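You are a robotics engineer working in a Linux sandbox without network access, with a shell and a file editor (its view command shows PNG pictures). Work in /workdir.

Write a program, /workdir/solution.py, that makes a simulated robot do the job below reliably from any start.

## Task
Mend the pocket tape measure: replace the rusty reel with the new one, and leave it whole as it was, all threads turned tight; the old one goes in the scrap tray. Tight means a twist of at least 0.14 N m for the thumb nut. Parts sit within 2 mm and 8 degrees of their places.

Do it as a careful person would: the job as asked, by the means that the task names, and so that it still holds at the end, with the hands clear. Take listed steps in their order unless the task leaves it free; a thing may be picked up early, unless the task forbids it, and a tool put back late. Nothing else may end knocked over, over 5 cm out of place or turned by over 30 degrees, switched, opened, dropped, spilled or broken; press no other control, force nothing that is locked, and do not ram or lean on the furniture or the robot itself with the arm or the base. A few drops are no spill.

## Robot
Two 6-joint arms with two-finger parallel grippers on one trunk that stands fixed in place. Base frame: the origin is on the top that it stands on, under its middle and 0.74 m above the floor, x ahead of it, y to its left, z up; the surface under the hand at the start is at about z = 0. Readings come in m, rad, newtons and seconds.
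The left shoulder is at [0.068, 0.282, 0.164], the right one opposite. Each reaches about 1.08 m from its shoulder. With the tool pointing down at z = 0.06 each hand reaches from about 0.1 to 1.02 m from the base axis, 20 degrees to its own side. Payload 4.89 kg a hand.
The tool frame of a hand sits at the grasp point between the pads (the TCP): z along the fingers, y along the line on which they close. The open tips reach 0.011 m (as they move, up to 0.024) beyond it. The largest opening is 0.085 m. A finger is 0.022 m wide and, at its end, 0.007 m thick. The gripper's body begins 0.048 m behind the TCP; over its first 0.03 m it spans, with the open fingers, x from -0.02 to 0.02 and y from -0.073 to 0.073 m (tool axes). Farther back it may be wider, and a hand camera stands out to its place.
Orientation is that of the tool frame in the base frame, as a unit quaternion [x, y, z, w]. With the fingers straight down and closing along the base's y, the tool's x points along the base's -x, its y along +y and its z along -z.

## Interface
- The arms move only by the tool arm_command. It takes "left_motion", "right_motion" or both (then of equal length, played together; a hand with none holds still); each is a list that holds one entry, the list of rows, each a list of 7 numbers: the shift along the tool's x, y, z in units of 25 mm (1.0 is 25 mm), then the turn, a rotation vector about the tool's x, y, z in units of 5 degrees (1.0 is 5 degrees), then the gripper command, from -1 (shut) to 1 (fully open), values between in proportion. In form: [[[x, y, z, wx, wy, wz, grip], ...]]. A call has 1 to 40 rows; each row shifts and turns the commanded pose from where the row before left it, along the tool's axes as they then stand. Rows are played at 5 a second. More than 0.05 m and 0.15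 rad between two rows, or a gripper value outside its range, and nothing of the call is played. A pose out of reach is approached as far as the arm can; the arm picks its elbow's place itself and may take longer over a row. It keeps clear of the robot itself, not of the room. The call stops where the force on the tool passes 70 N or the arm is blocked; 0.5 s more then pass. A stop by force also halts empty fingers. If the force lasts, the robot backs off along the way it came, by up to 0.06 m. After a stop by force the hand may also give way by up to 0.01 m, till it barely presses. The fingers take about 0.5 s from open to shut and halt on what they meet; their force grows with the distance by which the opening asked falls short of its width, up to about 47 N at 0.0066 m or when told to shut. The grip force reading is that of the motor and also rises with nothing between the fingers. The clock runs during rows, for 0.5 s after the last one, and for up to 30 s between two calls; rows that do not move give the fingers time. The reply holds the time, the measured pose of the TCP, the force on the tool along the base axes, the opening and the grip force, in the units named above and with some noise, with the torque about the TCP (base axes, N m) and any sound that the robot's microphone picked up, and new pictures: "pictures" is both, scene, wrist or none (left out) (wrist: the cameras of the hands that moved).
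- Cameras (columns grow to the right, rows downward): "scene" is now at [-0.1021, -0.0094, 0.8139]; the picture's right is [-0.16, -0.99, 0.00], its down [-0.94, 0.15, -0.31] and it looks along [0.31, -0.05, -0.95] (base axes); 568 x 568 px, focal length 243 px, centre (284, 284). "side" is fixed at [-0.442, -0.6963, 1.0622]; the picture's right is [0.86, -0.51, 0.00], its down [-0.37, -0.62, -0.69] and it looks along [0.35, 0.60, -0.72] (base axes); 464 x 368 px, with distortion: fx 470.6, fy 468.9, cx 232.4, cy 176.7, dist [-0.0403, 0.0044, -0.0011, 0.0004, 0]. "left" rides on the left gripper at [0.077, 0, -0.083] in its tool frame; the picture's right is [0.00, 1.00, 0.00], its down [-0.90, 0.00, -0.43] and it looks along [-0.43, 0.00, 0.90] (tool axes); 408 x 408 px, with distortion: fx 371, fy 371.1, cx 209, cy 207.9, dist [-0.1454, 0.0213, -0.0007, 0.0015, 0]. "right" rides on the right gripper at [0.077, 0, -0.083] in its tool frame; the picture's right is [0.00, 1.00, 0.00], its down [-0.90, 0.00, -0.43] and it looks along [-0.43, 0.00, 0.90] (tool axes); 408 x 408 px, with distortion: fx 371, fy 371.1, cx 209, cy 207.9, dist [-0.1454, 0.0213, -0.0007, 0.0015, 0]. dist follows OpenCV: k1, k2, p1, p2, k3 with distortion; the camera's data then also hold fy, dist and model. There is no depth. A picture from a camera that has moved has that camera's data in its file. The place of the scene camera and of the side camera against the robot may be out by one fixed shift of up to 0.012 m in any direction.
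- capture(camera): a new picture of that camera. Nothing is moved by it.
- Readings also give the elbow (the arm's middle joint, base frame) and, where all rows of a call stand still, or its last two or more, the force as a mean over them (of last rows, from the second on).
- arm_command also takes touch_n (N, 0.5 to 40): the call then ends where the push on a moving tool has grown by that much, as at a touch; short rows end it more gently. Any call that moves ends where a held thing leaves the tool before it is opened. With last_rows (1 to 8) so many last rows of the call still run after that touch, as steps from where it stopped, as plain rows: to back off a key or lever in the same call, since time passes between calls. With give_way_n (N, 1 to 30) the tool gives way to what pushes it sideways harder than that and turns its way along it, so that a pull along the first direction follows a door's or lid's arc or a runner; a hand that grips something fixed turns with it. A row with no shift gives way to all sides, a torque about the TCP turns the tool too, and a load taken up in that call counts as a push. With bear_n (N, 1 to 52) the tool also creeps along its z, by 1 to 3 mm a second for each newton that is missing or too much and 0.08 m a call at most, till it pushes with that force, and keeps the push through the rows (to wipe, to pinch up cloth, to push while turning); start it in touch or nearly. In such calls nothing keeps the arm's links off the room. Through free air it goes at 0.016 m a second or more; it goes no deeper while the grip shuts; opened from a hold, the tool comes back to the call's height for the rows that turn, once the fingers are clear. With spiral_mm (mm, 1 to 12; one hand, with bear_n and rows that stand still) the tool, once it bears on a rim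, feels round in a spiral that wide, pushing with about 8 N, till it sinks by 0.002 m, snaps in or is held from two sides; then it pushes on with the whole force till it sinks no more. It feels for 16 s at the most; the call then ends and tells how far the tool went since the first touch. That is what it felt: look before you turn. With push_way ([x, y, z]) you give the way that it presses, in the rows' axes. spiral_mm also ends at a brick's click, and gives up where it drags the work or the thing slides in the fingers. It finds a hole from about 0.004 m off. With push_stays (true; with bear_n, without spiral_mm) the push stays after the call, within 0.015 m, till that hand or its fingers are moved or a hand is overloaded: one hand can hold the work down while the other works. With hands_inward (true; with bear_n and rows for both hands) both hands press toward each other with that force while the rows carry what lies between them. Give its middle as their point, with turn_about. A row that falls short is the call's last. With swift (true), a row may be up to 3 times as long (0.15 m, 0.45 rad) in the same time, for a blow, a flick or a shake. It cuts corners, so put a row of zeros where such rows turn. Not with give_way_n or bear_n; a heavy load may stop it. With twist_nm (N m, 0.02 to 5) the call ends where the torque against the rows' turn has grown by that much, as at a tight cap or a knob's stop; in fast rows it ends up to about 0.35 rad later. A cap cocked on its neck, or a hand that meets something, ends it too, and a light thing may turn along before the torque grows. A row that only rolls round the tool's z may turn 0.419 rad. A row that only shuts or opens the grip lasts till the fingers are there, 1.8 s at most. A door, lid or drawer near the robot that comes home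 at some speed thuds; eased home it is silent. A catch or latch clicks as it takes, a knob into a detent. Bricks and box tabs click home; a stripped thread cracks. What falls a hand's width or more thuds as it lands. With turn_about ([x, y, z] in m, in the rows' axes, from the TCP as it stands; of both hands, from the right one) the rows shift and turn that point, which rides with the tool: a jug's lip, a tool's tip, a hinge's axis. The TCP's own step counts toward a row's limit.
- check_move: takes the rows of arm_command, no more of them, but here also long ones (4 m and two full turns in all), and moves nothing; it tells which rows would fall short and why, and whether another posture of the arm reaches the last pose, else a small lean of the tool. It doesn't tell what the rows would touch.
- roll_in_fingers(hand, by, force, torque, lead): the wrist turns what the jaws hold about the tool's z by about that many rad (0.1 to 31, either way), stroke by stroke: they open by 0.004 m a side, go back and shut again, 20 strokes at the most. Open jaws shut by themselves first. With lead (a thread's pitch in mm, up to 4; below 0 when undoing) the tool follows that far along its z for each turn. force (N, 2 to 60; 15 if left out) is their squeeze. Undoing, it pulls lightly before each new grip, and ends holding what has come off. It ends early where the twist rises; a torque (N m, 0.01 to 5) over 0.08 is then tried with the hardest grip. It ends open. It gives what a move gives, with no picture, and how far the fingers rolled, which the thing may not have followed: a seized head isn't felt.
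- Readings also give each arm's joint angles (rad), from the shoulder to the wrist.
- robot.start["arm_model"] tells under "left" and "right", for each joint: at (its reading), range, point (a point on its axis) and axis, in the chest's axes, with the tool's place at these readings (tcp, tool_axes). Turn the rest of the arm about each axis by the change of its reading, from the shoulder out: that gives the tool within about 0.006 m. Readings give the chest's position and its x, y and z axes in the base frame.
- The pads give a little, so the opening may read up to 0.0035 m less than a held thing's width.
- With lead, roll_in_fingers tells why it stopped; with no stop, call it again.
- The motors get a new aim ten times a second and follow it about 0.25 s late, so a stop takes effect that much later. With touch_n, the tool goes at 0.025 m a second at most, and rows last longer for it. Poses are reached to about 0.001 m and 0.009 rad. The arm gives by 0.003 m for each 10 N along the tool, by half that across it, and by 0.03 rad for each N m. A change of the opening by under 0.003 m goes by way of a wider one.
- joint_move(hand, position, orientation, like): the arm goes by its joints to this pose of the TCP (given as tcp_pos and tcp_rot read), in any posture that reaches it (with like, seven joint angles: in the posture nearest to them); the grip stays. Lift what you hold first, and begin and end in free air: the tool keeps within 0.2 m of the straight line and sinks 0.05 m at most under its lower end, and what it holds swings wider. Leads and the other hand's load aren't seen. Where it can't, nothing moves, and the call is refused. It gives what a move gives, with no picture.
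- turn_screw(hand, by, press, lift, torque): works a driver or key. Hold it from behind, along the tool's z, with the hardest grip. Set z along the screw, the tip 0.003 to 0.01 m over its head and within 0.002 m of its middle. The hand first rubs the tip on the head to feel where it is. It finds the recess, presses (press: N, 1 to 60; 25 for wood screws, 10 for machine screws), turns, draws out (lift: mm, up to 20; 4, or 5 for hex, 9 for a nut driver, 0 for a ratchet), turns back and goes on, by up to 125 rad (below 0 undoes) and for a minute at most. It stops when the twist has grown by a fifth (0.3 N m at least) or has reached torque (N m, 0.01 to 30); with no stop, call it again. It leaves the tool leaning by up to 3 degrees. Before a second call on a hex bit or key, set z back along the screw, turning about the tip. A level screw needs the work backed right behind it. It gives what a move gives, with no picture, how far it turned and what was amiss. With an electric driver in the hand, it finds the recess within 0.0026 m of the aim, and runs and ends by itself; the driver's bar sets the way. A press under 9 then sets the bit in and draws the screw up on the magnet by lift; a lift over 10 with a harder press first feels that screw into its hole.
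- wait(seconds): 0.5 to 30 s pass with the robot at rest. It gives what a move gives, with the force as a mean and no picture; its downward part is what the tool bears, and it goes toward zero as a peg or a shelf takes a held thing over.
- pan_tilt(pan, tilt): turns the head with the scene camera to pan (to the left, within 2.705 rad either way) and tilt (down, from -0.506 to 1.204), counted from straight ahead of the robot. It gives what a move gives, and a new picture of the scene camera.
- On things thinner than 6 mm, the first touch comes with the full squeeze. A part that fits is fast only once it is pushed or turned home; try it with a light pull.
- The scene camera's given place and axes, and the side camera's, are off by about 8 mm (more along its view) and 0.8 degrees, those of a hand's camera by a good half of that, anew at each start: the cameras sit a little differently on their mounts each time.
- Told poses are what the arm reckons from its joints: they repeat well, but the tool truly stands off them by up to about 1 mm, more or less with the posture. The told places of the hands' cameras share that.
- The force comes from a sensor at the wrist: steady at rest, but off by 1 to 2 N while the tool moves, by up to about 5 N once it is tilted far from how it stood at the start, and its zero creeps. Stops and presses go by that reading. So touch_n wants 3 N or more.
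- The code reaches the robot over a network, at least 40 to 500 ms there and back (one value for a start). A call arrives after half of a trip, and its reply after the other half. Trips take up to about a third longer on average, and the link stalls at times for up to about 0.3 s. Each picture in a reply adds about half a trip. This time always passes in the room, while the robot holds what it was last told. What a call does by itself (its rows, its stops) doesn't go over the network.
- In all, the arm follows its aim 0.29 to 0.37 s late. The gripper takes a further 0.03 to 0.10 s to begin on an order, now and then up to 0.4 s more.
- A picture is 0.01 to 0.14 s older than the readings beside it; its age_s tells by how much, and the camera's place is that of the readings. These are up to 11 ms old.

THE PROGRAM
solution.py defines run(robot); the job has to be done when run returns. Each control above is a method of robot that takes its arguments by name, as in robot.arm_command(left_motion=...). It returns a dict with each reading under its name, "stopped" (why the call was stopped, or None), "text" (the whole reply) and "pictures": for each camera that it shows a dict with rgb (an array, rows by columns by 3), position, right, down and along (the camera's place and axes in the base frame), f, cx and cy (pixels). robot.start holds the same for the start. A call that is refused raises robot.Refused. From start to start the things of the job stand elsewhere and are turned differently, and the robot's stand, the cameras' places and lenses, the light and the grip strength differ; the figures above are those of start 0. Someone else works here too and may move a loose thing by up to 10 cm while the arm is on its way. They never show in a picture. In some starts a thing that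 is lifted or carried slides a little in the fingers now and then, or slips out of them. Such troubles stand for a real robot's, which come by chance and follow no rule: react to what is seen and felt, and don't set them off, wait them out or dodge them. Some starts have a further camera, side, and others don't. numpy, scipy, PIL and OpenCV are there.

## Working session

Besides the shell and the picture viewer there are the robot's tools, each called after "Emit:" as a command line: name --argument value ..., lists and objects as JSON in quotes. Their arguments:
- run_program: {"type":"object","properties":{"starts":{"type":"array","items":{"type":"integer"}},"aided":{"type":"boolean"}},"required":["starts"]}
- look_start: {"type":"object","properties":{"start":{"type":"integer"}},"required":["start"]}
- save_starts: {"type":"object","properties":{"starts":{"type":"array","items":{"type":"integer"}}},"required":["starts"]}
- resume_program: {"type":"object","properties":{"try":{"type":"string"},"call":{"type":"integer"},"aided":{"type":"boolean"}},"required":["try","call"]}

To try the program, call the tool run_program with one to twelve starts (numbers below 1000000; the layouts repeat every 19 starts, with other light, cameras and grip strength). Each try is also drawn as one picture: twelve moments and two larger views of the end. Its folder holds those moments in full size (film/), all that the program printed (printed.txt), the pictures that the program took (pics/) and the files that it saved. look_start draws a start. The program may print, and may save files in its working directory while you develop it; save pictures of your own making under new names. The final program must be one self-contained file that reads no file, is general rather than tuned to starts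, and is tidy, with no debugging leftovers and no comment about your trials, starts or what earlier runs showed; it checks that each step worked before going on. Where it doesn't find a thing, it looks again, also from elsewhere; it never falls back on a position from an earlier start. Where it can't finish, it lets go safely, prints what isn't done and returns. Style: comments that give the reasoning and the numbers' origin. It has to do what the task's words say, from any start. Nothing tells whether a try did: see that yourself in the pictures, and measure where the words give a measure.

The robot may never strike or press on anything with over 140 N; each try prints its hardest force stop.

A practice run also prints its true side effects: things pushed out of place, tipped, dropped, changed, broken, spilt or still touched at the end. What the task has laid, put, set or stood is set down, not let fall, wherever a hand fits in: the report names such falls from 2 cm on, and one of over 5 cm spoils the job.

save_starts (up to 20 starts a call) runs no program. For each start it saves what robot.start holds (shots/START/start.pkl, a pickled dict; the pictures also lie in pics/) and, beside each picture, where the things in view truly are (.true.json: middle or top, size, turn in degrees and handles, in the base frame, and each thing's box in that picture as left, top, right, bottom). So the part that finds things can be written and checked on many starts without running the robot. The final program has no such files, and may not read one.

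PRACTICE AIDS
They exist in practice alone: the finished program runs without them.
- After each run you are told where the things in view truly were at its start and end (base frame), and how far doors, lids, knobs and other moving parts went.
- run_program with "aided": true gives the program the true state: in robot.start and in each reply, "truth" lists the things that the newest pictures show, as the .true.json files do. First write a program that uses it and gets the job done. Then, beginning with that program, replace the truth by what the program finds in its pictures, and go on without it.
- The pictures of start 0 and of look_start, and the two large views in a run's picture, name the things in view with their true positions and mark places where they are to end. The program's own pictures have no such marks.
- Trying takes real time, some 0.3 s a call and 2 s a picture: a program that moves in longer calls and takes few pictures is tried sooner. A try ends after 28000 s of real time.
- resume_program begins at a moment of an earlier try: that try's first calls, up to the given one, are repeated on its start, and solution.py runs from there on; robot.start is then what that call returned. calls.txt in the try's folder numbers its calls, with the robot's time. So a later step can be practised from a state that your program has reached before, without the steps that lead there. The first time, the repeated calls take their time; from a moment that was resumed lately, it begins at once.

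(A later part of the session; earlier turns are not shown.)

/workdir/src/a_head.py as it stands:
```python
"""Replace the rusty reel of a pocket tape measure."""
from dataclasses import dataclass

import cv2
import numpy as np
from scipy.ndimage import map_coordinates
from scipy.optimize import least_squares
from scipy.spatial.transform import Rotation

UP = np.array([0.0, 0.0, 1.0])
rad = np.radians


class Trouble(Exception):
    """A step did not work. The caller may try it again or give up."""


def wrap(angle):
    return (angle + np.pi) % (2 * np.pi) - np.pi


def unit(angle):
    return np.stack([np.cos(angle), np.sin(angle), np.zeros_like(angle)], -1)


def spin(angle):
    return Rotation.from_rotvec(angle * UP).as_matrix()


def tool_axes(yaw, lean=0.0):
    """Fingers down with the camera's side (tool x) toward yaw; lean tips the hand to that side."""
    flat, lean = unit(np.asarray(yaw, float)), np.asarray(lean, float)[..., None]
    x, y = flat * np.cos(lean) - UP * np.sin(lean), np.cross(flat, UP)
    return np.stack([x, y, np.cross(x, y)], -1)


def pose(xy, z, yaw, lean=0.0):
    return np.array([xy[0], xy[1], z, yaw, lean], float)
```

```bash
cd /workdir; for s in 13 17; do echo "=== $s"; cut -c1-200 runs/018_start$s/trace.txt | awk '/the nut was not felt/{n++} n<2'; done; for s in 16 18; do echo "=== $s"; cut -c1-200 runs/018_start$s/trace.txt | grep -v -e ' see ' -e 'held True' | awk '/the nut was not felt/{n++} n<2'; done
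```

```text
=== 13
[18 #11] leaflet (368.8 92.4 0.0 y-106.0) err(1.8 3.4 0.0 y-1.0) [' err(6.8 -4.4 0.', ' err(5.5 4.0 0.0', ' err(3.2 2.5 0.0']
[18 #11] use left
[66 #28] calib left True [-2.3 -4.6  4.2  8.  -9.4  8.8] 0.89
[68 #30] see tape measure CLOSED_CASE (5.5 108.1 0.0 y-37.9) 0.94  err(-0.5 0.3 0.0 y1.1)
[73 #34] take tape measure w18.3  (0.1 -0.1 -53.1 y-64.4) 0.88  err(-0.6 0.1 0.0 y1.6)
Trouble: the tape measure slipped out
[75 #35] make safe [  5.  108.1  92.8] [ 0.1  0.  -1.1] w0.0 stopped in row 7 (left hand): the held thing left the tool; the commanded pose is now the measured one
[78 #38] see tape measure CLOSED_CASE (6.1 110.2 0.0 y-29.7) 0.92  err(-0.8 -0.4 0.0 y0.3)
[83 #42] take tape measure w18.3  (0.1 0.5 -53.2 y-63.9) 0.88  err(-1.3 0.0 0.0 y1.5)
[87 #45] held True (-0.1 0.4 -53.2 y-64.1) 0.93 fit  err(-0.2 0.1 0.2 y1.8)
[93 #48] let go tape measure (-40.1 154.8 0.3 y-19.2) F [ 0.4 -0.4  0.3] case 0.93  err(45.3 -44.2 0.0 y-8.7)
[97 #52] see tape measure CLOSED_CASE (-39.9 154.5 0.0 y-20.7) 0.98  err(-0.7 0.0 0.0 y0.3)
[104 #56] nut top 60.3
   strokes 315:-172 315:142 315:96 315:50 315:3 315:-44 315:-92 315:-137
[211 #101] take thumb nut w20.1  (1.8 0.3 -28.2 y92.4) 0.51  err(-0.7 -0.2 0.0 y-1.7)
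[216 #106] held True (1.6 -0.2 -28.2 y92.4) 0.36 fit  err(-1.4 -0.3 -0.9 y-1.7)
[223 #109] let go thumb nut (64.7 140.0 -0.4 y-27.7) F [ 0.1  0.  -0.3] case 0.17  err(-0.5 1.7 0.0 y-138.7)
[227 #113] see tape measure CLOSED_CASE (-40.2 153.3 0.0 y118.7) 0.93  err(-0.8 0.4 0.0 y0.7)
[238 #117] take cover w57.3  (-0.1 0.1 -24.4 y50.1) 1.00  err(-1.0 0.0 0.0 y-0.2)
[245 #120] held True (-0.1 0.2 -24.4 y50.1) 0.98 fit  err(-1.5 -0.9 0.1 y-0.1) tilt1
[251 #123] let go cover (154.8 50.0 0.2 y125.1) F [ 0.5 -0.5  0.7] case 0.93  err(-0.8 0.4 0.0 y0.7)
[256 #127] see tape measure RUSTY_IN_CASE (-40.5 153.5 0.0 y120.8) 0.89  err(-1.2 0.7 0.0 y2.8)
[259 #129] tray (41.3 -141.2 0.0 y0.0)  err(-2.7 -2.2 0.0 y89.0)
[263 #131] see tape measure RUSTY_IN_CASE (-40.6 153.9 0.0 y120.8) 0.82  err(-1.2 1.0 0.0 y2.8)
[269 #135] take rusty reel w44.0  (-0.0 0.4 -34.0 y50.1) 0.91  err(-0.3 1.7 0.0 y5.0)
[279 #138] held True (0.1 0.4 -34.0 y50.5) 0.98 fit  err(-1.5 0.6 1.0 y5.1)
[285 #141] let go rusty reel (184.7 -190.5 0.3 y125.5) F [0.  0.9 0.6] case 0.82  err(-0.2 1.0 0.0 y2.8)
[292 #145] see tape measure EMPTY_CASE (-41.0 153.7 0.0 y118.6) 0.75  err(-0.6 0.8 0.0 y0.6)
[297 #147] see rusty reel RUSTY_REEL (184.7 -191.1 0.0 y127.3) 1.00  err(-1.7 0.2 0.0 y6.3)
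[299 #149] tray (41.6 -141.1 0.0 y0.0)  err(-2.4 -2.1 0.0 y89.0)
[301 #151] see rusty reel RUSTY_REEL (184.6 -191.1 0.0 y127.6) 1.00  err(-1.7 0.2 0.0 y6.6)
[301 #151] use right
[339 #166] calib right True [ 5.1  2.9 -3.6  2.6  3.3 -0. ] 1.00
[341 #168] see rusty reel RUSTY_REEL (186.2 -191.2 0.0 y127.7) 1.00  err(-0.2 0.1 0.0 y6.7)
[349 #172] take rusty reel w44.3  (-0.0 -0.0 -34.9 y49.9) 0.89  err(-0.2 -0.1 0.0 y5.8)
[354 #175] held True (-0.1 0.0 -34.9 y49.2) 1.00 fit  err(0.0 0.6 -0.2 y5.4)
[360 #178] let go rusty reel (46.5 -148.3 4.0 y154.4) F [0.1 0.1 1.8] case 0.75  err(-0.6 0.8 0.0 y0.6)
[364 #182] see rusty reel RUSTY_REEL (46.4 -148.1 4.0 y41.3) 1.00  err(0.3 0.5 0.0 y-107.7)
[373 #184] see tape measure EMPTY_CASE (-39.4 154.2 0.0 y117.2) 0.73  err(1.0 1.4 0.0 y-0.8)
[375 #186] see new reel NEW_REEL (167.7 170.3 0.0 y82.0) 0.69  err(0.6 0.7 0.0 y-2.0)
[375 #186] use left
[394 #191] see new reel NEW_REEL (165.9 169.5 0.0 y84.2) 0.74  err(-1.2 -0.0 0.0 y0.2)
[404 #195] take new reel w45.0  (0.9 -0.1 -33.2 y48.7) 0.69  err(-0.3 0.4 0.0 y-0.0)
[410 #198] held True (1.2 0.3 -33.2 y48.8) 0.77 fit  err(-0.8 1.4 0.0 y-0.5)
[419 #201] seated after 2 calls, gap 0.1
[419 #201] let go new reel (-40.8 153.4 3.1 y117.5) F [0.5 0.7 0.7] case 0.77  err(-0.4 1.1 0.0 y-0.7)
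[423 #205] see tape measure NEW_IN_CASE (-41.2 152.9 0.0 y119.1) 0.92  err(-0.8 0.0 0.0 y1.1)
[425 #207] see cover COVER (154.8 50.5 0.0 y125.1) 1.00  err(-0.9 -0.5 0.0 y0.1)
[432 #211] take cover w57.3  (-0.3 0.2 -24.5 y49.8) 1.00  err(-0.9 0.1 0.0 y-0.1)
[438 #214] held False (-0.3 0.2 -24.5 y49.8) 0.33 fit  err(-0.9 2.9 4.5 y-0.3)
Trouble: the cover slid in the fingers
[438 #214] make safe [-59.  106.3  76. ] [ 0.7  0.6 -0.6] w57.3 None
[442 #216] held False (-0.3 0.2 -24.5 y49.8) 0.35 fit  err(-1.1 2.6 4.3 y0.0)
[448 #219] let go cover (139.9 109.3 3.9 y124.7) F [ 0.7 -0.5  1.1] case 0.92  err(-0.8 0.0 0.0 y1.1)
[452 #223] see tape measure NEW_IN_CASE (-41.1 153.0 0.0 y119.1) 0.95  err(-0.7 0.1 0.0 y1.1)
[455 #225] see cover COVER (139.9 110.7 4.0 y124.8) 0.40  err(-0.9 0.8 4.0 y-0.2)
[462 #229] take cover w57.3  (0.5 0.5 -25.2 y50.1) 0.30  err(-0.9 1.8 4.0 y-0.2)
[467 #232] held True (0.6 0.7 -25.2 y50.0) 0.30 fit  err(-0.8 1.8 3.9 y0.1)
Trouble: the cover stuck 4 mm over its seat
[498 #238] make safe [-41.  151.4  40. ] [-0.3  0.   3.5] w57.3 None
[504 #242] held True (0.3 0.0 -25.2 y50.1) 0.30 fit  err(-0.1 1.0 3.3 y-0.1)
[509 #245] let go cover (140.0 108.9 4.1 y110.0) F [ 1.  -0.1  0.2] case 0.79  err(0.2 1.9 0.0 y0.2)
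[514 #249] see tape measure NEW_IN_CASE (-42.1 150.9 0.0 y117.6) 0.86  err(-0.6 0.1 0.0 y1.6)
[517 #251] see cover COVER (139.3 108.1 0.0 y110.0) 0.95  err(-1.1 0.3 0.0 y-0.0)
[524 #255] take cover w57.3  (0.4 0.2 -24.4 y50.1) 1.00  err(-1.4 0.5 0.0 y0.0)
[529 #258] held True (-0.1 0.0 -24.4 y49.4) 0.43 fit  err(-1.1 0.5 0.4 y-1.0) tilt3
[538 #261] seated after 2 calls, gap -0.1
[538 #261] let go cover (-41.8 150.6 10.9 y115.0) F [ 0.3 -0.4  0.5] case 0.93  err(-0.5 0.2 0.0 y-1.0)
[541 #265] see tape measure CLOSED_CASE (-42.2 151.0 0.0 y115.5) 0.98  err(-0.8 0.2 0.0 y-0.5)
[543 #267] see thumb nut NUT (65.2 140.4 0.0 y0.0) 0.93  err(-0.8 0.4 0.0 y26.0)
Trouble: the grip on the thumb nut failed
[549 #270] make safe [ 65.2 140.2  28.2] [ 0.7  0.  -0.2] w0.0 None
[554 #274] see tape measure CLOSED_CASE (-42.2 151.2 0.0 y115.5) 0.99  err(-0.7 0.3 0.0 y-0.5)
[557 #278] MISS thumb nut NUT (74.2 181.9 0.0 y0.0) 0.22  err(-29.8 116.9 0.0 y26.0)
[562 #282] see thumb nut NUT (102.4 65.2 0.0 y0.0) 0.99  err(-1.6 0.2 0.0 y26.0)
[569 #286] take thumb nut w18.3  (0.5 0.3 -28.7 y-92.3) 0.86  err(-1.4 0.6 0.0 y20.9) tilt1
[574 #289] held True (0.6 0.2 -28.7 y-92.3) 0.49 fit  err(-1.1 0.3 0.2 y20.9) tilt1
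[579 #292] seated after 2 calls, gap 0.6
[579 #292] let go thumb nut (-42.3 151.0 31.6 y-2.4) F [ 0.9 -0.6  0. ] case 0.91  err(-0.8 1.4 0.0 y-1.2) tilt1
[583 #296] see tape measure CLOSED_CASE (-42.3 150.6 0.0 y101.2) 0.77  err(-0.8 0.8 0.0 y-14.8)
Trouble: the nut was not felt
   strokes -315:-95 -315:-50 -315:-4 HARD 0.23@55N:-43 -315:14 -315:66 -315:118 -315:-138
[696 #348] make safe [-42.1 147.5  74.8] [ 1.  -0.8 -2.5] w18.3 None
[699 #351] see tape measure CLOSED_CASE (-42.6 147.3 0.0 y16.6) 0.98  err(-0.3 0.7 0.0 y-0.4)
=== 17
[22 #11] leaflet (419.7 100.1 0.0 y-74.0) err(-5.3 7.1 0.0 y0.0) [' err(-3.3 -5.4 -', ' err(-3.7 -1.7 0', ' err(-4.7 -5.1 0']
[22 #11] use left
[68 #28] calib left True [ 2.   4.1  9.8 -0.6  2.4 15.1] 0.97
[70 #30] see tape measure CLOSED_CASE (119.0 -11.3 0.0 y-111.8) 0.89  err(0.5 -0.5 0.0 y-0.8)
[75 #34] take tape measure w19.1  (-0.5 1.1 -53.7 y-104.4) 0.97  err(0.5 1.0 0.0 y0.2)
[79 #37] held True (-1.0 1.0 -53.7 y-105.3) 0.95 fit  err(-0.5 0.6 0.5 y-0.2)
[85 #40] let go tape measure (169.4 -39.6 0.0 y-105.2) F [ 0.2 -0.4  0.4] case 0.95  err(-50.4 29.4 0.0 y-6.8)
[89 #44] see tape measure CLOSED_CASE (169.7 -40.1 0.0 y-105.6) 0.97  err(0.4 0.6 0.0 y-0.6)
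[96 #48] nut top 60.3
   strokes 315:111 315:60 315:14 315:-33 315:-78 315:-125 315:-171 315:143
[200 #93] take thumb nut w18.3  (1.5 0.4 -28.2 y-15.0) 0.43  err(0.5 -0.5 0.0 y7.4)
[204 #98] held True (1.9 0.4 -28.2 y-14.9) 0.32 fit  err(0.6 -0.6 -0.6 y7.9)
[211 #101] let go thumb nut (200.3 -130.1 -0.5 y-105.1) F [ 0.2 -0.2  0.9] case 0.47  err(-0.6 1.1 0.0 y150.4)
[215 #105] see tape measure CLOSED_CASE (170.7 -40.8 0.0 y103.2) 0.98  err(0.4 0.4 0.0 y-0.8)
[227 #109] take cover w57.3  (-0.1 0.6 -25.2 y49.9) 0.99  err(-0.8 -0.0 0.0 y-0.5)
[231 #112] held True (-0.2 0.8 -25.2 y49.8) 0.97 fit  err(-1.0 1.1 0.8 y-1.1)
[238 #115] let go cover (275.3 -100.6 0.0 y109.9) F [0.8 0.  1.3] case 0.98  err(-0.6 0.4 0.0 y-0.8)
[242 #119] see tape measure RUSTY_IN_CASE (170.6 -40.8 0.0 y104.2) 0.80  err(-0.7 0.5 0.0 y0.2)
[244 #121] tray (61.2 -202.6 0.0 y0.0)  err(-2.8 -2.6 0.0 y81.0)
[246 #123] see tape measure RUSTY_IN_CASE (170.4 -40.6 0.0 y103.6) 0.79  err(-1.0 0.7 0.0 y-0.4)
[253 #127] take rusty reel w44.9  (1.2 0.7 -34.1 y50.2) 0.94  err(-0.5 1.0 0.0 y0.7)
[259 #130] held True (1.3 0.4 -34.1 y50.7) 0.95 fit  err(-0.0 1.2 -0.2 y0.7)
[265 #133] let go rusty reel (59.8 -210.8 4.2 y110.7) F [ 1.  -0.2  0.8] case 0.79  err(0.0 -0.3 0.0 y-0.4)
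[269 #137] see rusty reel RUSTY_REEL (59.6 -211.4 4.0 y119.9) 1.00  err(-0.2 1.0 0.0 y9.9)
[271 #139] see tape measure EMPTY_CASE (169.9 -40.3 0.0 y102.8) 0.79  err(-0.4 -0.0 0.0 y-1.2)
[275 #143] see new reel NEW_REEL (151.4 138.3 4.0 y-87.2) 0.73  err(-0.1 0.3 0.0 y-1.2)
[285 #147] take new reel w44.9  (1.1 0.4 -34.4 y49.3) 0.80  err(0.1 -1.6 -0.0 y-0.8)
[293 #150] held True (1.1 0.7 -34.4 y48.9) 0.60 fit  err(-0.1 1.3 0.4 y-1.5) tilt1
[308 #154] seated after 3 calls, gap 0.1
[308 #154] let go new reel (170.9 -40.2 3.1 y103.3) F [ 0.9 -0.1  0.8] case 0.81  err(-0.4 0.8 0.0 y-0.6)
[312 #158] see tape measure NEW_IN_CASE (170.9 -40.7 0.0 y102.7) 0.86  err(-0.5 0.6 0.0 y-1.3)
[314 #160] see cover COVER (277.0 -99.5 4.0 y97.2) 0.65  err(0.5 1.8 4.0 y-13.8)
[320 #164] take cover w58.5  (0.5 0.1 -25.1 y50.0) 0.29  err(0.5 1.8 4.0 y-13.8)
[325 #167] held False (0.5 0.1 -25.1 y50.0) 0.28 fit  err(0.7 3.9 4.3 y-29.0)
Trouble: the cover slid in the fingers
[325 #167] make safe [140.5 -80.9  76.4] [ 0.9 -0.6  0. ] w58.5 None
[328 #169] held False (0.5 0.1 -25.1 y50.0) 0.32 fit  err(-0.2 2.4 4.4 y0.0)
[333 #172] let go cover (274.8 -100.0 4.0 y110.2) F [0.7 0.3 0.7] case 0.86  err(-0.5 0.6 0.0 y-1.3)
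[338 #176] see tape measure NEW_IN_CASE (170.9 -40.9 0.0 y103.3) 0.80  err(-0.4 0.4 0.0 y-0.7)
[340 #178] see cover COVER (274.3 -100.4 4.0 y122.2) 0.42  err(-0.4 1.7 4.0 y-1.8)
[347 #182] take cover w57.3  (-0.2 -0.1 -24.3 y49.8) 0.29  err(0.6 1.7 4.0 y-1.8)
[351 #185] held True (-0.2 0.5 -24.3 y50.2) 0.28 fit  err(-0.0 1.6 4.4 y-0.6)
Trouble: the cover stuck 4 mm over its seat
[383 #191] make safe [172.3 -41.8  39.1] [ 0.5 -0.2  0.9] w57.3 None
[387 #194] held False (-0.2 0.5 -24.3 y50.2) 0.39 fit  err(-0.1 3.2 3.6 y-0.6)
[392 #197] let go cover (275.5 -100.6 3.9 y110.2) F [ 0.5 -0.1  0.6] case 0.93  err(-1.0 1.9 0.0 y-1.1)
[396 #201] see tape measure NEW_IN_CASE (171.8 -42.6 0.0 y103.1) 0.82  err(-0.5 0.7 0.0 y-0.9)
[398 #203] MISS cover COVER (275.5 -100.6 3.9 y110.2) 0.39  err(0.0 1.6 3.9 y-0.8)
[401 #205] see cover COVER (273.8 -100.6 4.0 y123.2) 0.67  err(-1.7 1.6 4.0 y12.2)
[410 #209] take cover w58.1  (3.5 0.6 -24.9 y6.3) 0.34  err(0.4 4.2 4.0 y-31.5)
[414 #212] held True (3.1 0.3 -24.9 y-21.1) 0.34 fit  err(-1.1 4.7 3.7 y-59.3)
Trouble: the cover stuck 15 mm over its seat
[445 #218] make safe [175.1 -45.1  50.9] [0.6 0.  3.4] w58.1 None
[450 #222] held True (3.3 0.4 -24.9 y-51.8) 0.36 fit  err(-2.4 3.8 4.0 y-89.5) tilt1
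[455 #225] let go cover (275.0 -99.7 4.2 y68.5) F [ 0.8 -0.1  0.7] case 0.89  err(0.2 0.5 0.0 y-1.0)
[460 #229] see tape measure NEW_IN_CASE (171.5 -43.5 0.0 y110.3) 0.62  err(-0.8 -0.2 0.0 y6.3)
[462 #231] MISS cover COVER (275.0 -99.7 4.2 y68.5) 0.35  err(-3.2 3.8 4.2 y-89.5)
[465 #233] see cover COVER (276.1 -103.9 4.0 y170.8) 0.61  err(-2.1 -0.4 4.0 y12.8)
[474 #237] take cover w58.1  (4.5 0.5 -24.9 y15.2) 0.35  err(-2.6 2.8 4.0 y-22.3)
[478 #240] held True (4.6 0.5 -24.9 y-24.2) 0.33 fit  err(-1.4 4.1 4.4 y-61.3) tilt1
Trouble: the cover stuck 15 mm over its seat
[509 #246] make safe [175.6 -46.1  50.6] [0.6 0.4 3.1] w58.1 None
[514 #250] held True (4.6 0.4 -24.9 y7.3) 0.37 fit  err(-2.8 3.8 4.4 y-29.7) tilt1
[519 #253] let go cover (275.0 -100.3 4.4 y127.4) F [1.1 0.1 0.8] case 0.97  err(-0.0 1.1 0.0 y-0.9)
[523 #257] see tape measure NEW_IN_CASE (171.4 -43.6 0.0 y110.6) 0.61  err(-1.0 0.7 0.0 y6.6)
[525 #259] see cover COVER (275.8 -102.6 4.0 y144.6) 0.70  err(-1.4 1.9 4.0 y-12.4)
[533 #263] take cover w58.5  (0.3 0.5 -25.1 y50.0) 0.30  err(-1.4 0.9 4.0 y-13.4)
[537 #266] held False (0.3 0.5 -25.1 y50.0) 0.32 fit  err(-0.9 3.1 3.8 y-0.2)
Trouble: the cover slid in the fingers
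[537 #266] make safe [147.  -87.7  75.9] [1.2 0.2 0.2] w58.5 None
[540 #268] held False (0.3 0.5 -25.1 y50.0) 0.30 fit  err(-0.1 4.0 4.1 y0.4)
[545 #271] let go cover (275.4 -100.3 3.9 y110.2) F [0.6 0.  0.9] case 0.61  err(-1.0 0.7 0.0 y6.6)
[549 #275] see tape measure NEW_IN_CASE (171.8 -42.6 0.0 y103.5) 0.82  err(-0.6 1.6 0.0 y-0.5)
[551 #277] see cover COVER (276.3 -99.9 4.0 y110.1) 0.64  err(0.6 2.2 4.0 y-12.9)
[558 #281] take cover w58.5  (-0.2 -0.1 -25.3 y49.8) 0.28  err(0.6 2.2 4.0 y-12.9)
[563 #284] held False (-0.2 -0.1 -25.3 y49.8) 0.35 fit  err(1.5 4.0 4.5 y-30.1)
Trouble: the cover slid in the fingers
[563 #284] make safe [142.3 -82.1  76.8] [ 1.   0.4 -0.4] w58.5 None
[565 #286] held False (-0.2 -0.1 -25.3 y49.8) 0.31 fit  err(0.1 2.7 4.7 y-0.8)
[570 #289] let go cover (275.1 -100.0 4.1 y109.7) F [ 1.  -0.3  0.9] case 0.82  err(-0.6 1.6 0.0 y-0.5)
[575 #293] see tape measure NEW_IN_CASE (171.6 -43.1 0.0 y103.5) 0.80  err(-0.7 1.2 0.0 y-0.5)
[577 #295] MISS cover COVER (275.1 -100.0 4.1 y109.7) 0.36  err(0.4 2.1 4.1 y-13.3)
[580 #297] see cover COVER (273.0 -101.0 4.0 y134.3) 0.66  err(-1.7 1.1 4.0 y11.3)
[588 #301] take cover w58.1  (-0.3 0.2 -25.0 y50.0) 0.24  err(-0.7 1.1 4.0 y11.3)
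[593 #304] held True (0.4 0.8 -25.0 y37.2) 0.29 fit  err(0.5 1.3 3.7 y-1.2)
Trouble: the cover stuck 4 mm over its seat
[623 #310] make safe [172.8 -44.1  40. ] [0.3 0.3 3.4] w58.1 None
[628 #314] held True (-0.1 0.9 -25.0 y37.2) 0.28 fit  err(-0.4 1.6 3.7 y-0.8)
[634 #317] let go cover (274.3 -100.7 3.9 y97.2) F [0.5 0.5 1. ] case 0.94  err(0.0 1.7 0.0 y-0.6)
[638 #321] see tape measure NEW_IN_CASE (172.3 -44.7 0.0 y103.1) 0.85  err(-0.0 0.6 0.0 y-0.9)
[640 #323] MISS cover COVER (274.3 -100.7 3.9 y97.2) 0.39  err(0.1 1.6 3.9 y-0.8)
[643 #325] see cover COVER (272.8 -100.7 4.0 y83.8) 0.62  err(-1.4 1.6 4.0 y-14.2)
[652 #329] take cover w58.5  (2.7 0.9 -24.8 y63.8) 0.31  err(1.0 2.1 4.0 y-0.4)
[657 #332] held False (2.7 0.9 -24.8 y63.8) 0.27 fit  err(1.1 1.6 3.9 y-1.4) tilt1
Trouble: the cover slid in the fingers
[657 #332] make safe [133.1 -78.7  75.7] [1.3 0.3 0. ] w58.5 None
[659 #334] held False (2.7 0.9 -24.8 y63.8) 0.30 fit  err(2.1 3.6 4.5 y-22.7)
[665 #337] let go cover (275.1 -100.1 4.2 y108.9) F [0.8 0.1 1.1] case 0.85  err(-0.0 0.6 0.0 y-0.9)
[671 #340] twist 0.00
Not done: the tape measure is not screwed shut
=== 16
[22 #11] leaflet (329.5 45.3 0.0 y-96.0) err(-1.5 6.3 0.0 y0.0) [' err(-5.6 -2.6 -', ' err(-4.5 1.5 0.', ' err(-3.3 -4.3 0']
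[41 #23] calib right True [  5.5  -1.3  10.9  -2.1 -23.5  49.9] 0.97
[48 #29] take tape measure w19.6  (-0.3 -1.2 -53.3 y-14.7) 0.95  err(-1.1 -0.8 0.0 y-2.4)
[61 #35] let go tape measure (124.4 -100.2 -0.3 y-45.0) F [0.5 0.2 1. ] case 0.86  err(-17.7 76.9 0.0 y0.5)
[72 #43] nut top 60.5
   strokes 315:-96 315:-142 315:172 315:125 315:79 315:34 315:-12 315:-58
[185 #88] take thumb nut w18.4  (1.2 -1.2 -28.7 y-66.0) 0.86  err(1.0 -1.3 0.0 y1.9)
[198 #96] let go thumb nut (154.8 19.7 -0.5 y-35.9) F [0.5 0.7 0.9] case 0.32  err(-0.2 -0.1 0.0 y-59.0)
[211 #104] take cover w57.6  (-1.4 -1.3 -24.7 y50.2) 1.00  err(-1.0 -1.2 0.0 y-2.6)
[223 #110] let go cover (-54.5 -130.0 0.1 y5.4) F [0.7 0.8 1.3] case 1.00  err(1.1 -0.8 0.0 y-2.6)
[235 #116] tray (58.2 -231.5 0.0 y0.0)  err(2.2 -2.5 0.0 y118.0)
[235 #116] use left
[272 #131] calib left True [ 0.4  1.4 10.9  3.4 -0.4 -1.6] 0.78
[283 #137] take rusty reel w44.8  (-0.6 0.2 -33.7 y50.0) 0.98  err(0.5 -0.4 0.0 y0.6)
[295 #143] let go rusty reel (50.2 -229.0 4.4 y20.2) F [ 0.1 -0.7  0. ] case 0.89  err(-0.1 -0.9 0.0 y0.5)
[319 #156] take new reel w44.8  (-0.3 0.2 -33.1 y49.0) 0.77  err(0.0 -0.6 -0.0 y0.3)
[339 #162] seated after 2 calls, gap 0.1
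[339 #162] let go new reel (126.6 -100.0 3.1 y13.4) F [-0.3 -0.7  0.2] case 0.67  err(0.2 -0.5 0.0 y0.5)
[354 #169] use right
[388 #178] take cover w57.6  (2.2 -1.8 -24.6 y50.3) 0.99  err(-1.2 -0.8 0.0 y-2.3)
[409 #185] seated after 3 calls, gap -0.3
[409 #185] let go cover (124.2 -102.2 10.7 y10.7) F [1.6 0.4 1.6] case 0.89  err(-1.1 -0.2 0.0 y-2.3)
[421 #195] take thumb nut w19.6  (-0.6 -1.5 -28.6 y44.8) 0.85  err(-0.6 -1.2 0.0 y37.0)
[440 #202] seated after 3 calls, gap 0.1
[440 #202] let go thumb nut (122.2 -103.8 31.1 y-0.4) F [ 0.9 -0.1  3.8] case 0.97  err(-1.1 -1.8 0.0 y-1.9)
Trouble: the nut was not felt
   strokes -315:8 -315:54 -315:101 HARD 0.29@56N:62 -315:128 -315:-173 -315:-122 -315:-47
[559 #259] make safe [ 124.8 -104.9   74.3] [ 0.8  0.1 -1.3] w18.4 None
=== 18
[21 #11] leaflet (432.0 17.1 0.0 y-102.0) err(3.0 8.1 0.0 y0.0) [' err(0.3 1.3 0.0', ' err(-0.3 -0.3 0', ' err(-1.2 2.1 0.']
[43 #23] calib right True [-0.1  0.7  2.8  5.1  0.9  8.4] 0.97
[52 #29] take tape measure w18.9  (-0.2 0.5 -53.4 y70.4) 0.97  err(-0.4 -1.3 0.0 y0.4)
[67 #37] let go tape measure (229.4 170.9 0.0 y-109.6) F [-0.4  0.   0.3] case 0.99  err(-125.7 -102.5 0.0 y6.7)
[79 #45] nut top 59.8
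   strokes 315:29 315:-21 315:-69 315:-115 315:-162 315:151 315:107 315:60
[191 #90] take thumb nut w20.0  (0.4 -0.4 -28.2 y-142.2) 0.94  err(-0.3 -0.3 0.0 y-55.2)
[203 #98] let go thumb nut (199.8 259.8 -0.6 y-113.9) F [0.4 0.3 0.8] case 0.37  err(-0.7 -0.4 0.0 y6.5)
[220 #106] take cover w57.3  (0.1 0.4 -24.7 y50.0) 1.00  err(-0.4 -0.4 -0.0 y-0.0)
[232 #112] let go cover (289.5 275.4 -0.2 y-84.9) F [-0.2  0.1  1.1] case 0.99  err(-0.4 -1.4 0.0 y0.1)
[240 #118] tray (169.8 -121.7 0.0 y0.0)  err(2.8 1.3 0.0 y95.0)
[252 #124] take rusty reel w44.9  (0.8 0.4 -34.3 y49.9) 1.00  err(-1.0 -0.8 0.0 y1.1)
[265 #130] let go rusty reel (176.7 -116.8 4.4 y-114.6) F [ 0.3 -0.3  1. ] case 0.82  err(-1.0 -1.0 0.0 y0.2)
Trouble: the grip on the new reel failed
[282 #141] make safe [193.   49.6  34.6] [0.2 0.  0.1] w0.0 None
[289 #147] MISS new reel NEW_REEL (192.8 49.5 0.0 y-80.1) 0.72  err(-84.8 5.2 0.0 y-1.1)
[303 #155] take new reel w45.3  (0.4 -0.1 -33.2 y80.8) 0.71  err(-0.8 -1.0 0.0 y-0.6)
[318 #161] seated after 2 calls, gap -0.2
[318 #161] let go new reel (230.3 170.4 2.8 y-116.6) F [0.3 0.5 0.7] case 0.81  err(-1.5 -0.8 0.0 y-0.4)
[333 #171] take cover w58.4  (0.8 0.7 -25.3 y62.5) 0.32  err(-1.4 -2.3 4.0 y-0.2)
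[338 #174] held False (0.8 0.7 -25.3 y62.5) 0.23 fit  err(-2.6 0.4 3.9 y2.7)
Trouble: the cover slid in the fingers
[338 #174] make safe [281.7 171.7  76.2] [-0.1  0.6  0.4] w58.4 None
[341 #176] held False (0.8 0.7 -25.3 y62.5) 0.34 fit  err(-3.5 -3.2 3.5 y5.7)
[348 #179] let go cover (290.0 274.5 4.1 y-72.6) F [0.1 0.  1.3] case 0.82  err(-0.6 -0.6 0.0 y-0.5)
[362 #189] take cover w57.3  (-0.1 0.0 -25.2 y50.2) 1.00  err(-0.4 -1.0 0.0 y0.0)
[385 #196] seated after 3 calls, gap 0.2
[385 #196] let go cover (230.8 171.0 11.2 y-116.2) F [ 0.2 -0.4  2.8] case 0.98  err(0.5 -1.7 0.0 y-0.2)
[399 #207] take thumb nut w19.1  (0.2 0.3 -28.4 y165.3) 0.72  err(-0.7 -0.6 -0.0 y62.0) tilt1
[410 #213] seated after 2 calls, gap 0.3
[410 #213] let go thumb nut (230.8 171.4 31.3 y0.5) F [0.4 0.2 0.7] case 0.99  err(-0.8 -1.2 0.0 y-0.5)
Trouble: the nut was not felt
   strokes -315:99 -315:145 -315:-169 HARD 0.24@58N:153 -315:136 -315:-170 -315:-120 -315:-74 -315:56
[549 #275] make safe [232.4 170.5  74.1] [ 0.2  0.7 -0.7] w18.4 None
```

```bash
cd /workdir; python3 dev/calls.py 018_start1 28 38 "tape measure case" "thumb nut" 2>&1 | cut -c1-260; echo; python3 dev/calls.py 018_start8 121 133 "new reel" 2>&1 | cut -c1-300; sed -n 120,134p runs/018_start8/calls.txt | cut -c1-250; cat dev/calls.py dev/replay.py dev/off.py
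```

```text
#28 54.8 arm r 12 {'touch_n': 3.0} p[131.1 107.7  60.2] y172.4 t[-0.2  0. ] F[0.3 0.2 0.8] M[ 0. 30. 30.] w0.0 stopped in row 11 (right hand): the force on the t
      tape measure case [130. 106.  17.] [ 0. 34.] y-145.0 t0
      thumb nut [131. 107.  31.] [25. 36.] y-145.0 t0
#29 56.0 arm r 1 {} p[130.9 107.4  74.7] y172.4 t[-0.2  0. ] F[-0.1  0.1 -0.2] M[ 30. -10. -20.] w0.0 None
      tape measure case [130. 106.  17.] [ 0. 34.] y-145.0 t0
      thumb nut [131. 107.  31.] [25. 36.] y-145.0 t0
#30 59.6 arm r 13 {} p[131.  107.5  74.5] y82.5 t[-0.1 -0.1] F[-0.3  0.3 -0.2] M[-40. -10.  10.] w34.0 None
      tape measure case [130. 106.  17.] [ 0. 34.] y-145.0 t0
      thumb nut [131. 107.  31.] [25. 36.] y-145.0 t0
#31 62.0 arm r 7 {'touch_n': 5} p[131.1 107.8  54.6] y82.0 t[0.2 0.2] F[-0.1  0.2 -0.2] M[-30. -20. -10.] w34.0 None
      tape measure case [130. 106.  17.] [ 0. 34.] y-145.0 t0
      thumb nut [131. 107.  31.] [25. 36.] y-145.0 t0
#32 63.4 arm r 1 {} p[131.2 107.8  54.8] y82.0 t[0.3 0.1] F[ 0.2  0.6 -0.1] M[-50. -20. -20.] w20.0 None
      tape measure case [130. 106.  17.] [ 0. 34.] y-145.0 t0
      thumb nut [131. 107.  31.] [25. 36.] y-145.0 t0
#33 69.0 arm r 21 {'bear_n': 45} p[132.  111.4  49. ] y36.5 t[0.4 0.4] F[-2.8  0.6 44.6] M[-130.  150. -130.] w20.0 None
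      tape measure case [130. 112.  16.] [-1. 33.] y83.0 t0
      thumb nut [130. 110.  31.] [25. 36.] y169.0 t0
#34 70.8 arm r 4 {} p[131.8 110.3  49.3] y37.3 t[0.4 0.4] F[ 1.2  4.1 13.5] M[100.  40. -10.] w20.0 None
      tape measure case [130. 110.  17.] [ 0. 34.] y84.0 t0
      thumb nut [130. 109.  31.] [25. 37.] y170.0 t0
#35 73.0 arm r 1 {} p[131.6 109.8  49.4] y37.3 t[0.1 0.3] F[-0.2  0.5  0.3] M[-30. -30.  10.] w33.6 None
      tape measure case [130. 110.  17.] [ 0. 34.] y84.0 t0
      thumb nut [130. 109.  31.] [26. 37.] y170.0 t0
#36 77.3 arm r 16 {} p[131.3 107.5  48.6] y82.0 t[-0.1 -0.1] F[ 0.5  0.2 -0.2] M[40. 40. 10.] w33.6 None
      tape measure case [156.  84.  17.] [ 0. 34.] y-46.0 t0
      thumb nut [155.  84.  31.] [26. 37.] y41.0 t0
#37 78.7 arm r 1 {} p[131.4 107.6  49.3] y82.1 t[-0.1 -0.1] F[-0.1 -0.4  3.1] M[ 30.  10. -20.] w0.0 None
      tape measure case [141.  86.  17.] [ 0. 34.] y-46.0 t0
      thumb nut [140.  87.  31.] [26. 37.] y40.0 t0
#38 80.0 arm r 2 {} p[131.5 107.9  49. ] y82.1 t[-0.1 -0.1] F[-0.6 -2.1 12.3] M[-40.  40.   0.] w0.0 None
      tape measure case [141.  86.  17.] [ 0. 34.] y-46.0 t0
      thumb nut [140.  87.  31.] [26. 37.] y40.0 t0

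#121 226.7 arm r 7 {} p[ 92.2 270.2  75.7] y150.7 t[ 0.1 -0.1] F[ 0.1 -0.2  0.5] M[ 40. -20.   0.] w74.4 None
      new reel [ 88. 265.  13.] [ 4. 22.] y-102.0 t0
#122 0.0 cap r 0 {'camera': 'right'}
      new reel [ 88. 265.  13.] [ 4. 22.] y-102.0 t0
#123 230.1 arm r 11 {} p[ 92.  271.9  75.5] y-136.3 t[-0.   0.1] F[ 0.6 -0.2  1. ] M[40. 50. 20.] w62.3 None
      new reel [ 88. 265.  13.] [ 4. 22.] y-102.0 t0
#124 232.4 arm r 11 {'touch_n': 5} p[ 92.1 272.1  49.8] y-136.4 t[-0.   0.1] F[ 0.  -0.1  1. ] M[ 30. -10. -10.] w62.3 None
      new reel [ 88. 265.  13.] [ 4. 22.] y-102.0 t0
#125 233.6 arm r 2 {} p[ 91.7 271.7  86.7] y-136.4 t[-0.   0.1] F[ 0.6 -0.1  0.1] M[ 10.  90. -20.] w62.3 None
      new reel [ 88. 265.  13.] [ 4. 22.] y-102.0 t0
#126 235.8 arm r 7 {} p[250.6  79.   86.4] y-141.1 t[-0.1  0.1] F[0.1 0.  0.8] M[-10. -10.  10.] w74.4 None
      new reel [ 88. 265.  13.] [ 4. 22.] y-102.0 t0
#127 237.0 arm r 2 {} p[250.5  79.9  74.9] y-141.1 t[ 0.3 -0. ] F[0.6 0.  0.9] M[ 0. 70. 10.] w74.4 None
      new reel [ 88. 265.  13.] [ 4. 22.] y-102.0 t0
#128 0.0 cap r 0 {'camera': 'right'}
      new reel [ 88. 265.  13.] [ 4. 22.] y-102.0 t0
#129 239.7 arm r 7 {} p[129.7 279.4  75.1] y-169.1 t[0.2 0. ] F[0.5 0.1 1. ] M[-20.  40. -10.] w74.4 None
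      new reel [ 88. 265.  13.] [ 4. 22.] y-102.0 t0
#130 0.0 cap r 0 {'camera': 'right'}
      new reel [ 88. 265.  13.] [ 4. 22.] y-102.0 t0
#131 241.6 arm r 4 {} p[ 92.5 270.7  75.1] y170.4 t[0.  0.1] F[ 0.5 -0.1  0.7] M[ 40.  60. -10.] w62.3 None
      new reel [ 88. 265.  13.] [ 4. 22.] y-102.0 t0
#132 243.9 arm r 11 {'touch_n': 5} p[ 92.5 271.6  50.6] y170.5 t[0.  0.1] F[ 0.5 -0.3  0.8] M[50. 60. 20.] w62.3 None
      new reel [ 88. 265.  13.] [ 4. 22.] y-102.0 t0
#133 245.1 arm r 2 {} p[ 92.4 271.   88.5] y170.5 t[0.  0.1] F[0.5 0.1 0.2] M[-10.  50. -20.] w62.3 None
      new reel [ 88. 265.  13.] [ 4. 22.] y-102.0 t0
120 224.2 s capture
121 226.7 s arm_command
122 226.9 s capture
123 230.1 s arm_command
124 232.4 s arm_command
125 233.6 s arm_command
126 235.8 s arm_command
127 237.0 s arm_command
128 237.1 s capture
129 239.7 s arm_command
130 239.8 s capture
131 241.6 s arm_command
132 243.9 s arm_command
133 245.1 s arm_command
134 247.3 s arm_command
import pickle,sys,numpy as np
from scipy.spatial.transform import Rotation as R
np.set_printoptions(precision=1,suppress=True,linewidth=240)
run,a,b=sys.argv[1],int(sys.argv[2]),int(sys.argv[3]); names=sys.argv[4:]
log=pickle.load(open(f'/workdir/runs/{run}/log.pkl','rb'))
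for i,(n,kw,rep) in enumerate(log):
    if not a<=i<=b: continue
    h='left' if 'left_motion' in kw or kw.get('camera')=='left' else 'right'
    o={k:v for k,v in kw.items() if 'motion' not in k}
    rows=kw.get(h+'_motion',[[]])[0]
    s=f"#{i} {rep.get('clock',0):.1f} {n[:3]} {h[0]} {len(rows)} {o}"
    if h+'_tcp_pos' in rep:
        M=R.from_quat(rep[h+'_tcp_rot']).as_matrix()
        s+=f" p{np.array(rep[h+'_tcp_pos'])*1000} y{np.degrees(np.arctan2(M[1,0],M[0,0])):.1f} t{np.degrees(M[:2,2])} F{np.array(rep[h+'_wrist_force'])} M{np.array(rep[h+'_moment'])*1000} w{rep[h+'_width']*1000:.1f} {str(rep.get('stopped'))[:50]}"
    for t in rep.get('truth') or []:
        if 'centre' in t and any(x in t['name'] for x in names): s+=f"\n      {t['name']} {np.array(t['centre'])*1000} {np.array(t['foot_top_z'])*1000} y{t['yaw']} t{t['tilt']}"
    print(s)
"""Replay a recorded try through its own solution.py (or another file); stops after call `upto`."""
import pickle,sys,os
class Stop(BaseException): pass
class Fake:
    class Refused(Exception): pass
    def __init__(s,run,upto):
        s.log=pickle.load(open(f'/workdir/runs/{run}/log.pkl','rb')); s.start=s.log[0][2]; s.i=0; s.upto=upto
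    def __getattr__(s,name):
        def f(**kw):
            s.i+=1
            if s.i>s.upto or s.i>=len(s.log): raise Stop()
            assert s.log[s.i][0]==name,(s.i,name,s.log[s.i][0])
            return s.log[s.i][2]
        return f
def replay(run,upto,file=None,patch=None):
    g={'__name__':'sol'}; import types
    m=types.ModuleType('sol'); sys.modules['sol']=m; g=m.__dict__
    exec(compile(open(file or f'/workdir/runs/{run}/solution.py').read(),'sol','exec'),g)
    jobs=[]; init=g['Job'].__init__
    def i2(s,r): init(s,r); jobs.append(s)
    g['Job'].__init__=i2
    if patch: patch(g)
    g['PROXY']=g['Proxy'](Fake(run,upto))
    try: g['_run'](g['PROXY'])
    except Stop: pass
    return g,jobs[0]
"""Offline harness: rebuild Views from logs."""
import pickle,types,sys,time,glob
src=''.join(open(f'/workdir/src/{f}').read() for f in ('a_head.py','b_arm.py','c_vision.py'))
exec(src)
sys.path.insert(0,'/workdir/dev'); from mont import montage
np.set_printoptions(precision=1,suppress=True,linewidth=220)
def fakehand(name): return types.SimpleNamespace(name=name,camera_fix=np.zeros(6))
def mkview(h,rd,pic):
    h.position=np.array(rd[h.name+'_tcp_pos']); h.axes=Rotation.from_quat(rd[h.name+'_tcp_rot']).as_matrix(); h.width=rd[h.name+'_width']
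    return View(h,pic)
def captures(run):
    """(index, hand name, readings, picture, truth)"""
    rd={}; out=[]; T={}
    for i,(name,kw,rep) in enumerate(pickle.load(open(f'/workdir/runs/{run}/log.pkl','rb'))):
        rd.update(rep)
        T=dict(T,**{t['name']:t for t in rep.get('truth') or [] if 'centre' in t})
        if name=='capture' and kw['camera'] in('left','right'): out.append((i,kw['camera'],dict(rd),rep['pictures'][kw['camera']],T))
    return out
def tplace(T,name):
    t=T[name]; y=rad(t['yaw']); off={'reel':[.0078,-.0031],'nut':[0,0],'case':[.0013,0],'cover':[.0013,0]}.get(name.split()[-1],[0,0])
    return np.r_[np.array(t['centre'][:2])-spin(y)[:2,:2]@off,t['foot_top_z'][0],y,0,0]
def fm(p): return '(%.1f %.1f %.1f y%.1f t%.1f %.1f)'%(*(p[:3]*1000),*np.degrees([wrap(p[3]),p[4],p[5]]))
def draw(v,look,place,k=3,half=90):
    im=cv2.resize(v.picture['rgb'][...,::-1],None,fx=k,fy=k,interpolation=cv2.INTER_CUBIC)
    pts,found,ac,w=match_edges(v,look,place,v.hand.camera_fix,2); u=v.project(to_base(pts,place))
    for a,b,ww in zip(u,found,w):
        ok=np.linalg.norm(a-b)<.9 and ww>.3
        cv2.circle(im,tuple(((a+.5)*k).astype(int).tolist()),1,(0,255,0) if ok else (0,0,255),-1)
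    c=(np.clip(v.project(place[:3]+look.top*UP),half,408-half)*k).astype(int)
    return im[c[1]-half*k:c[1]+half*k,c[0]-half*k:c[0]+half*k].copy()
```

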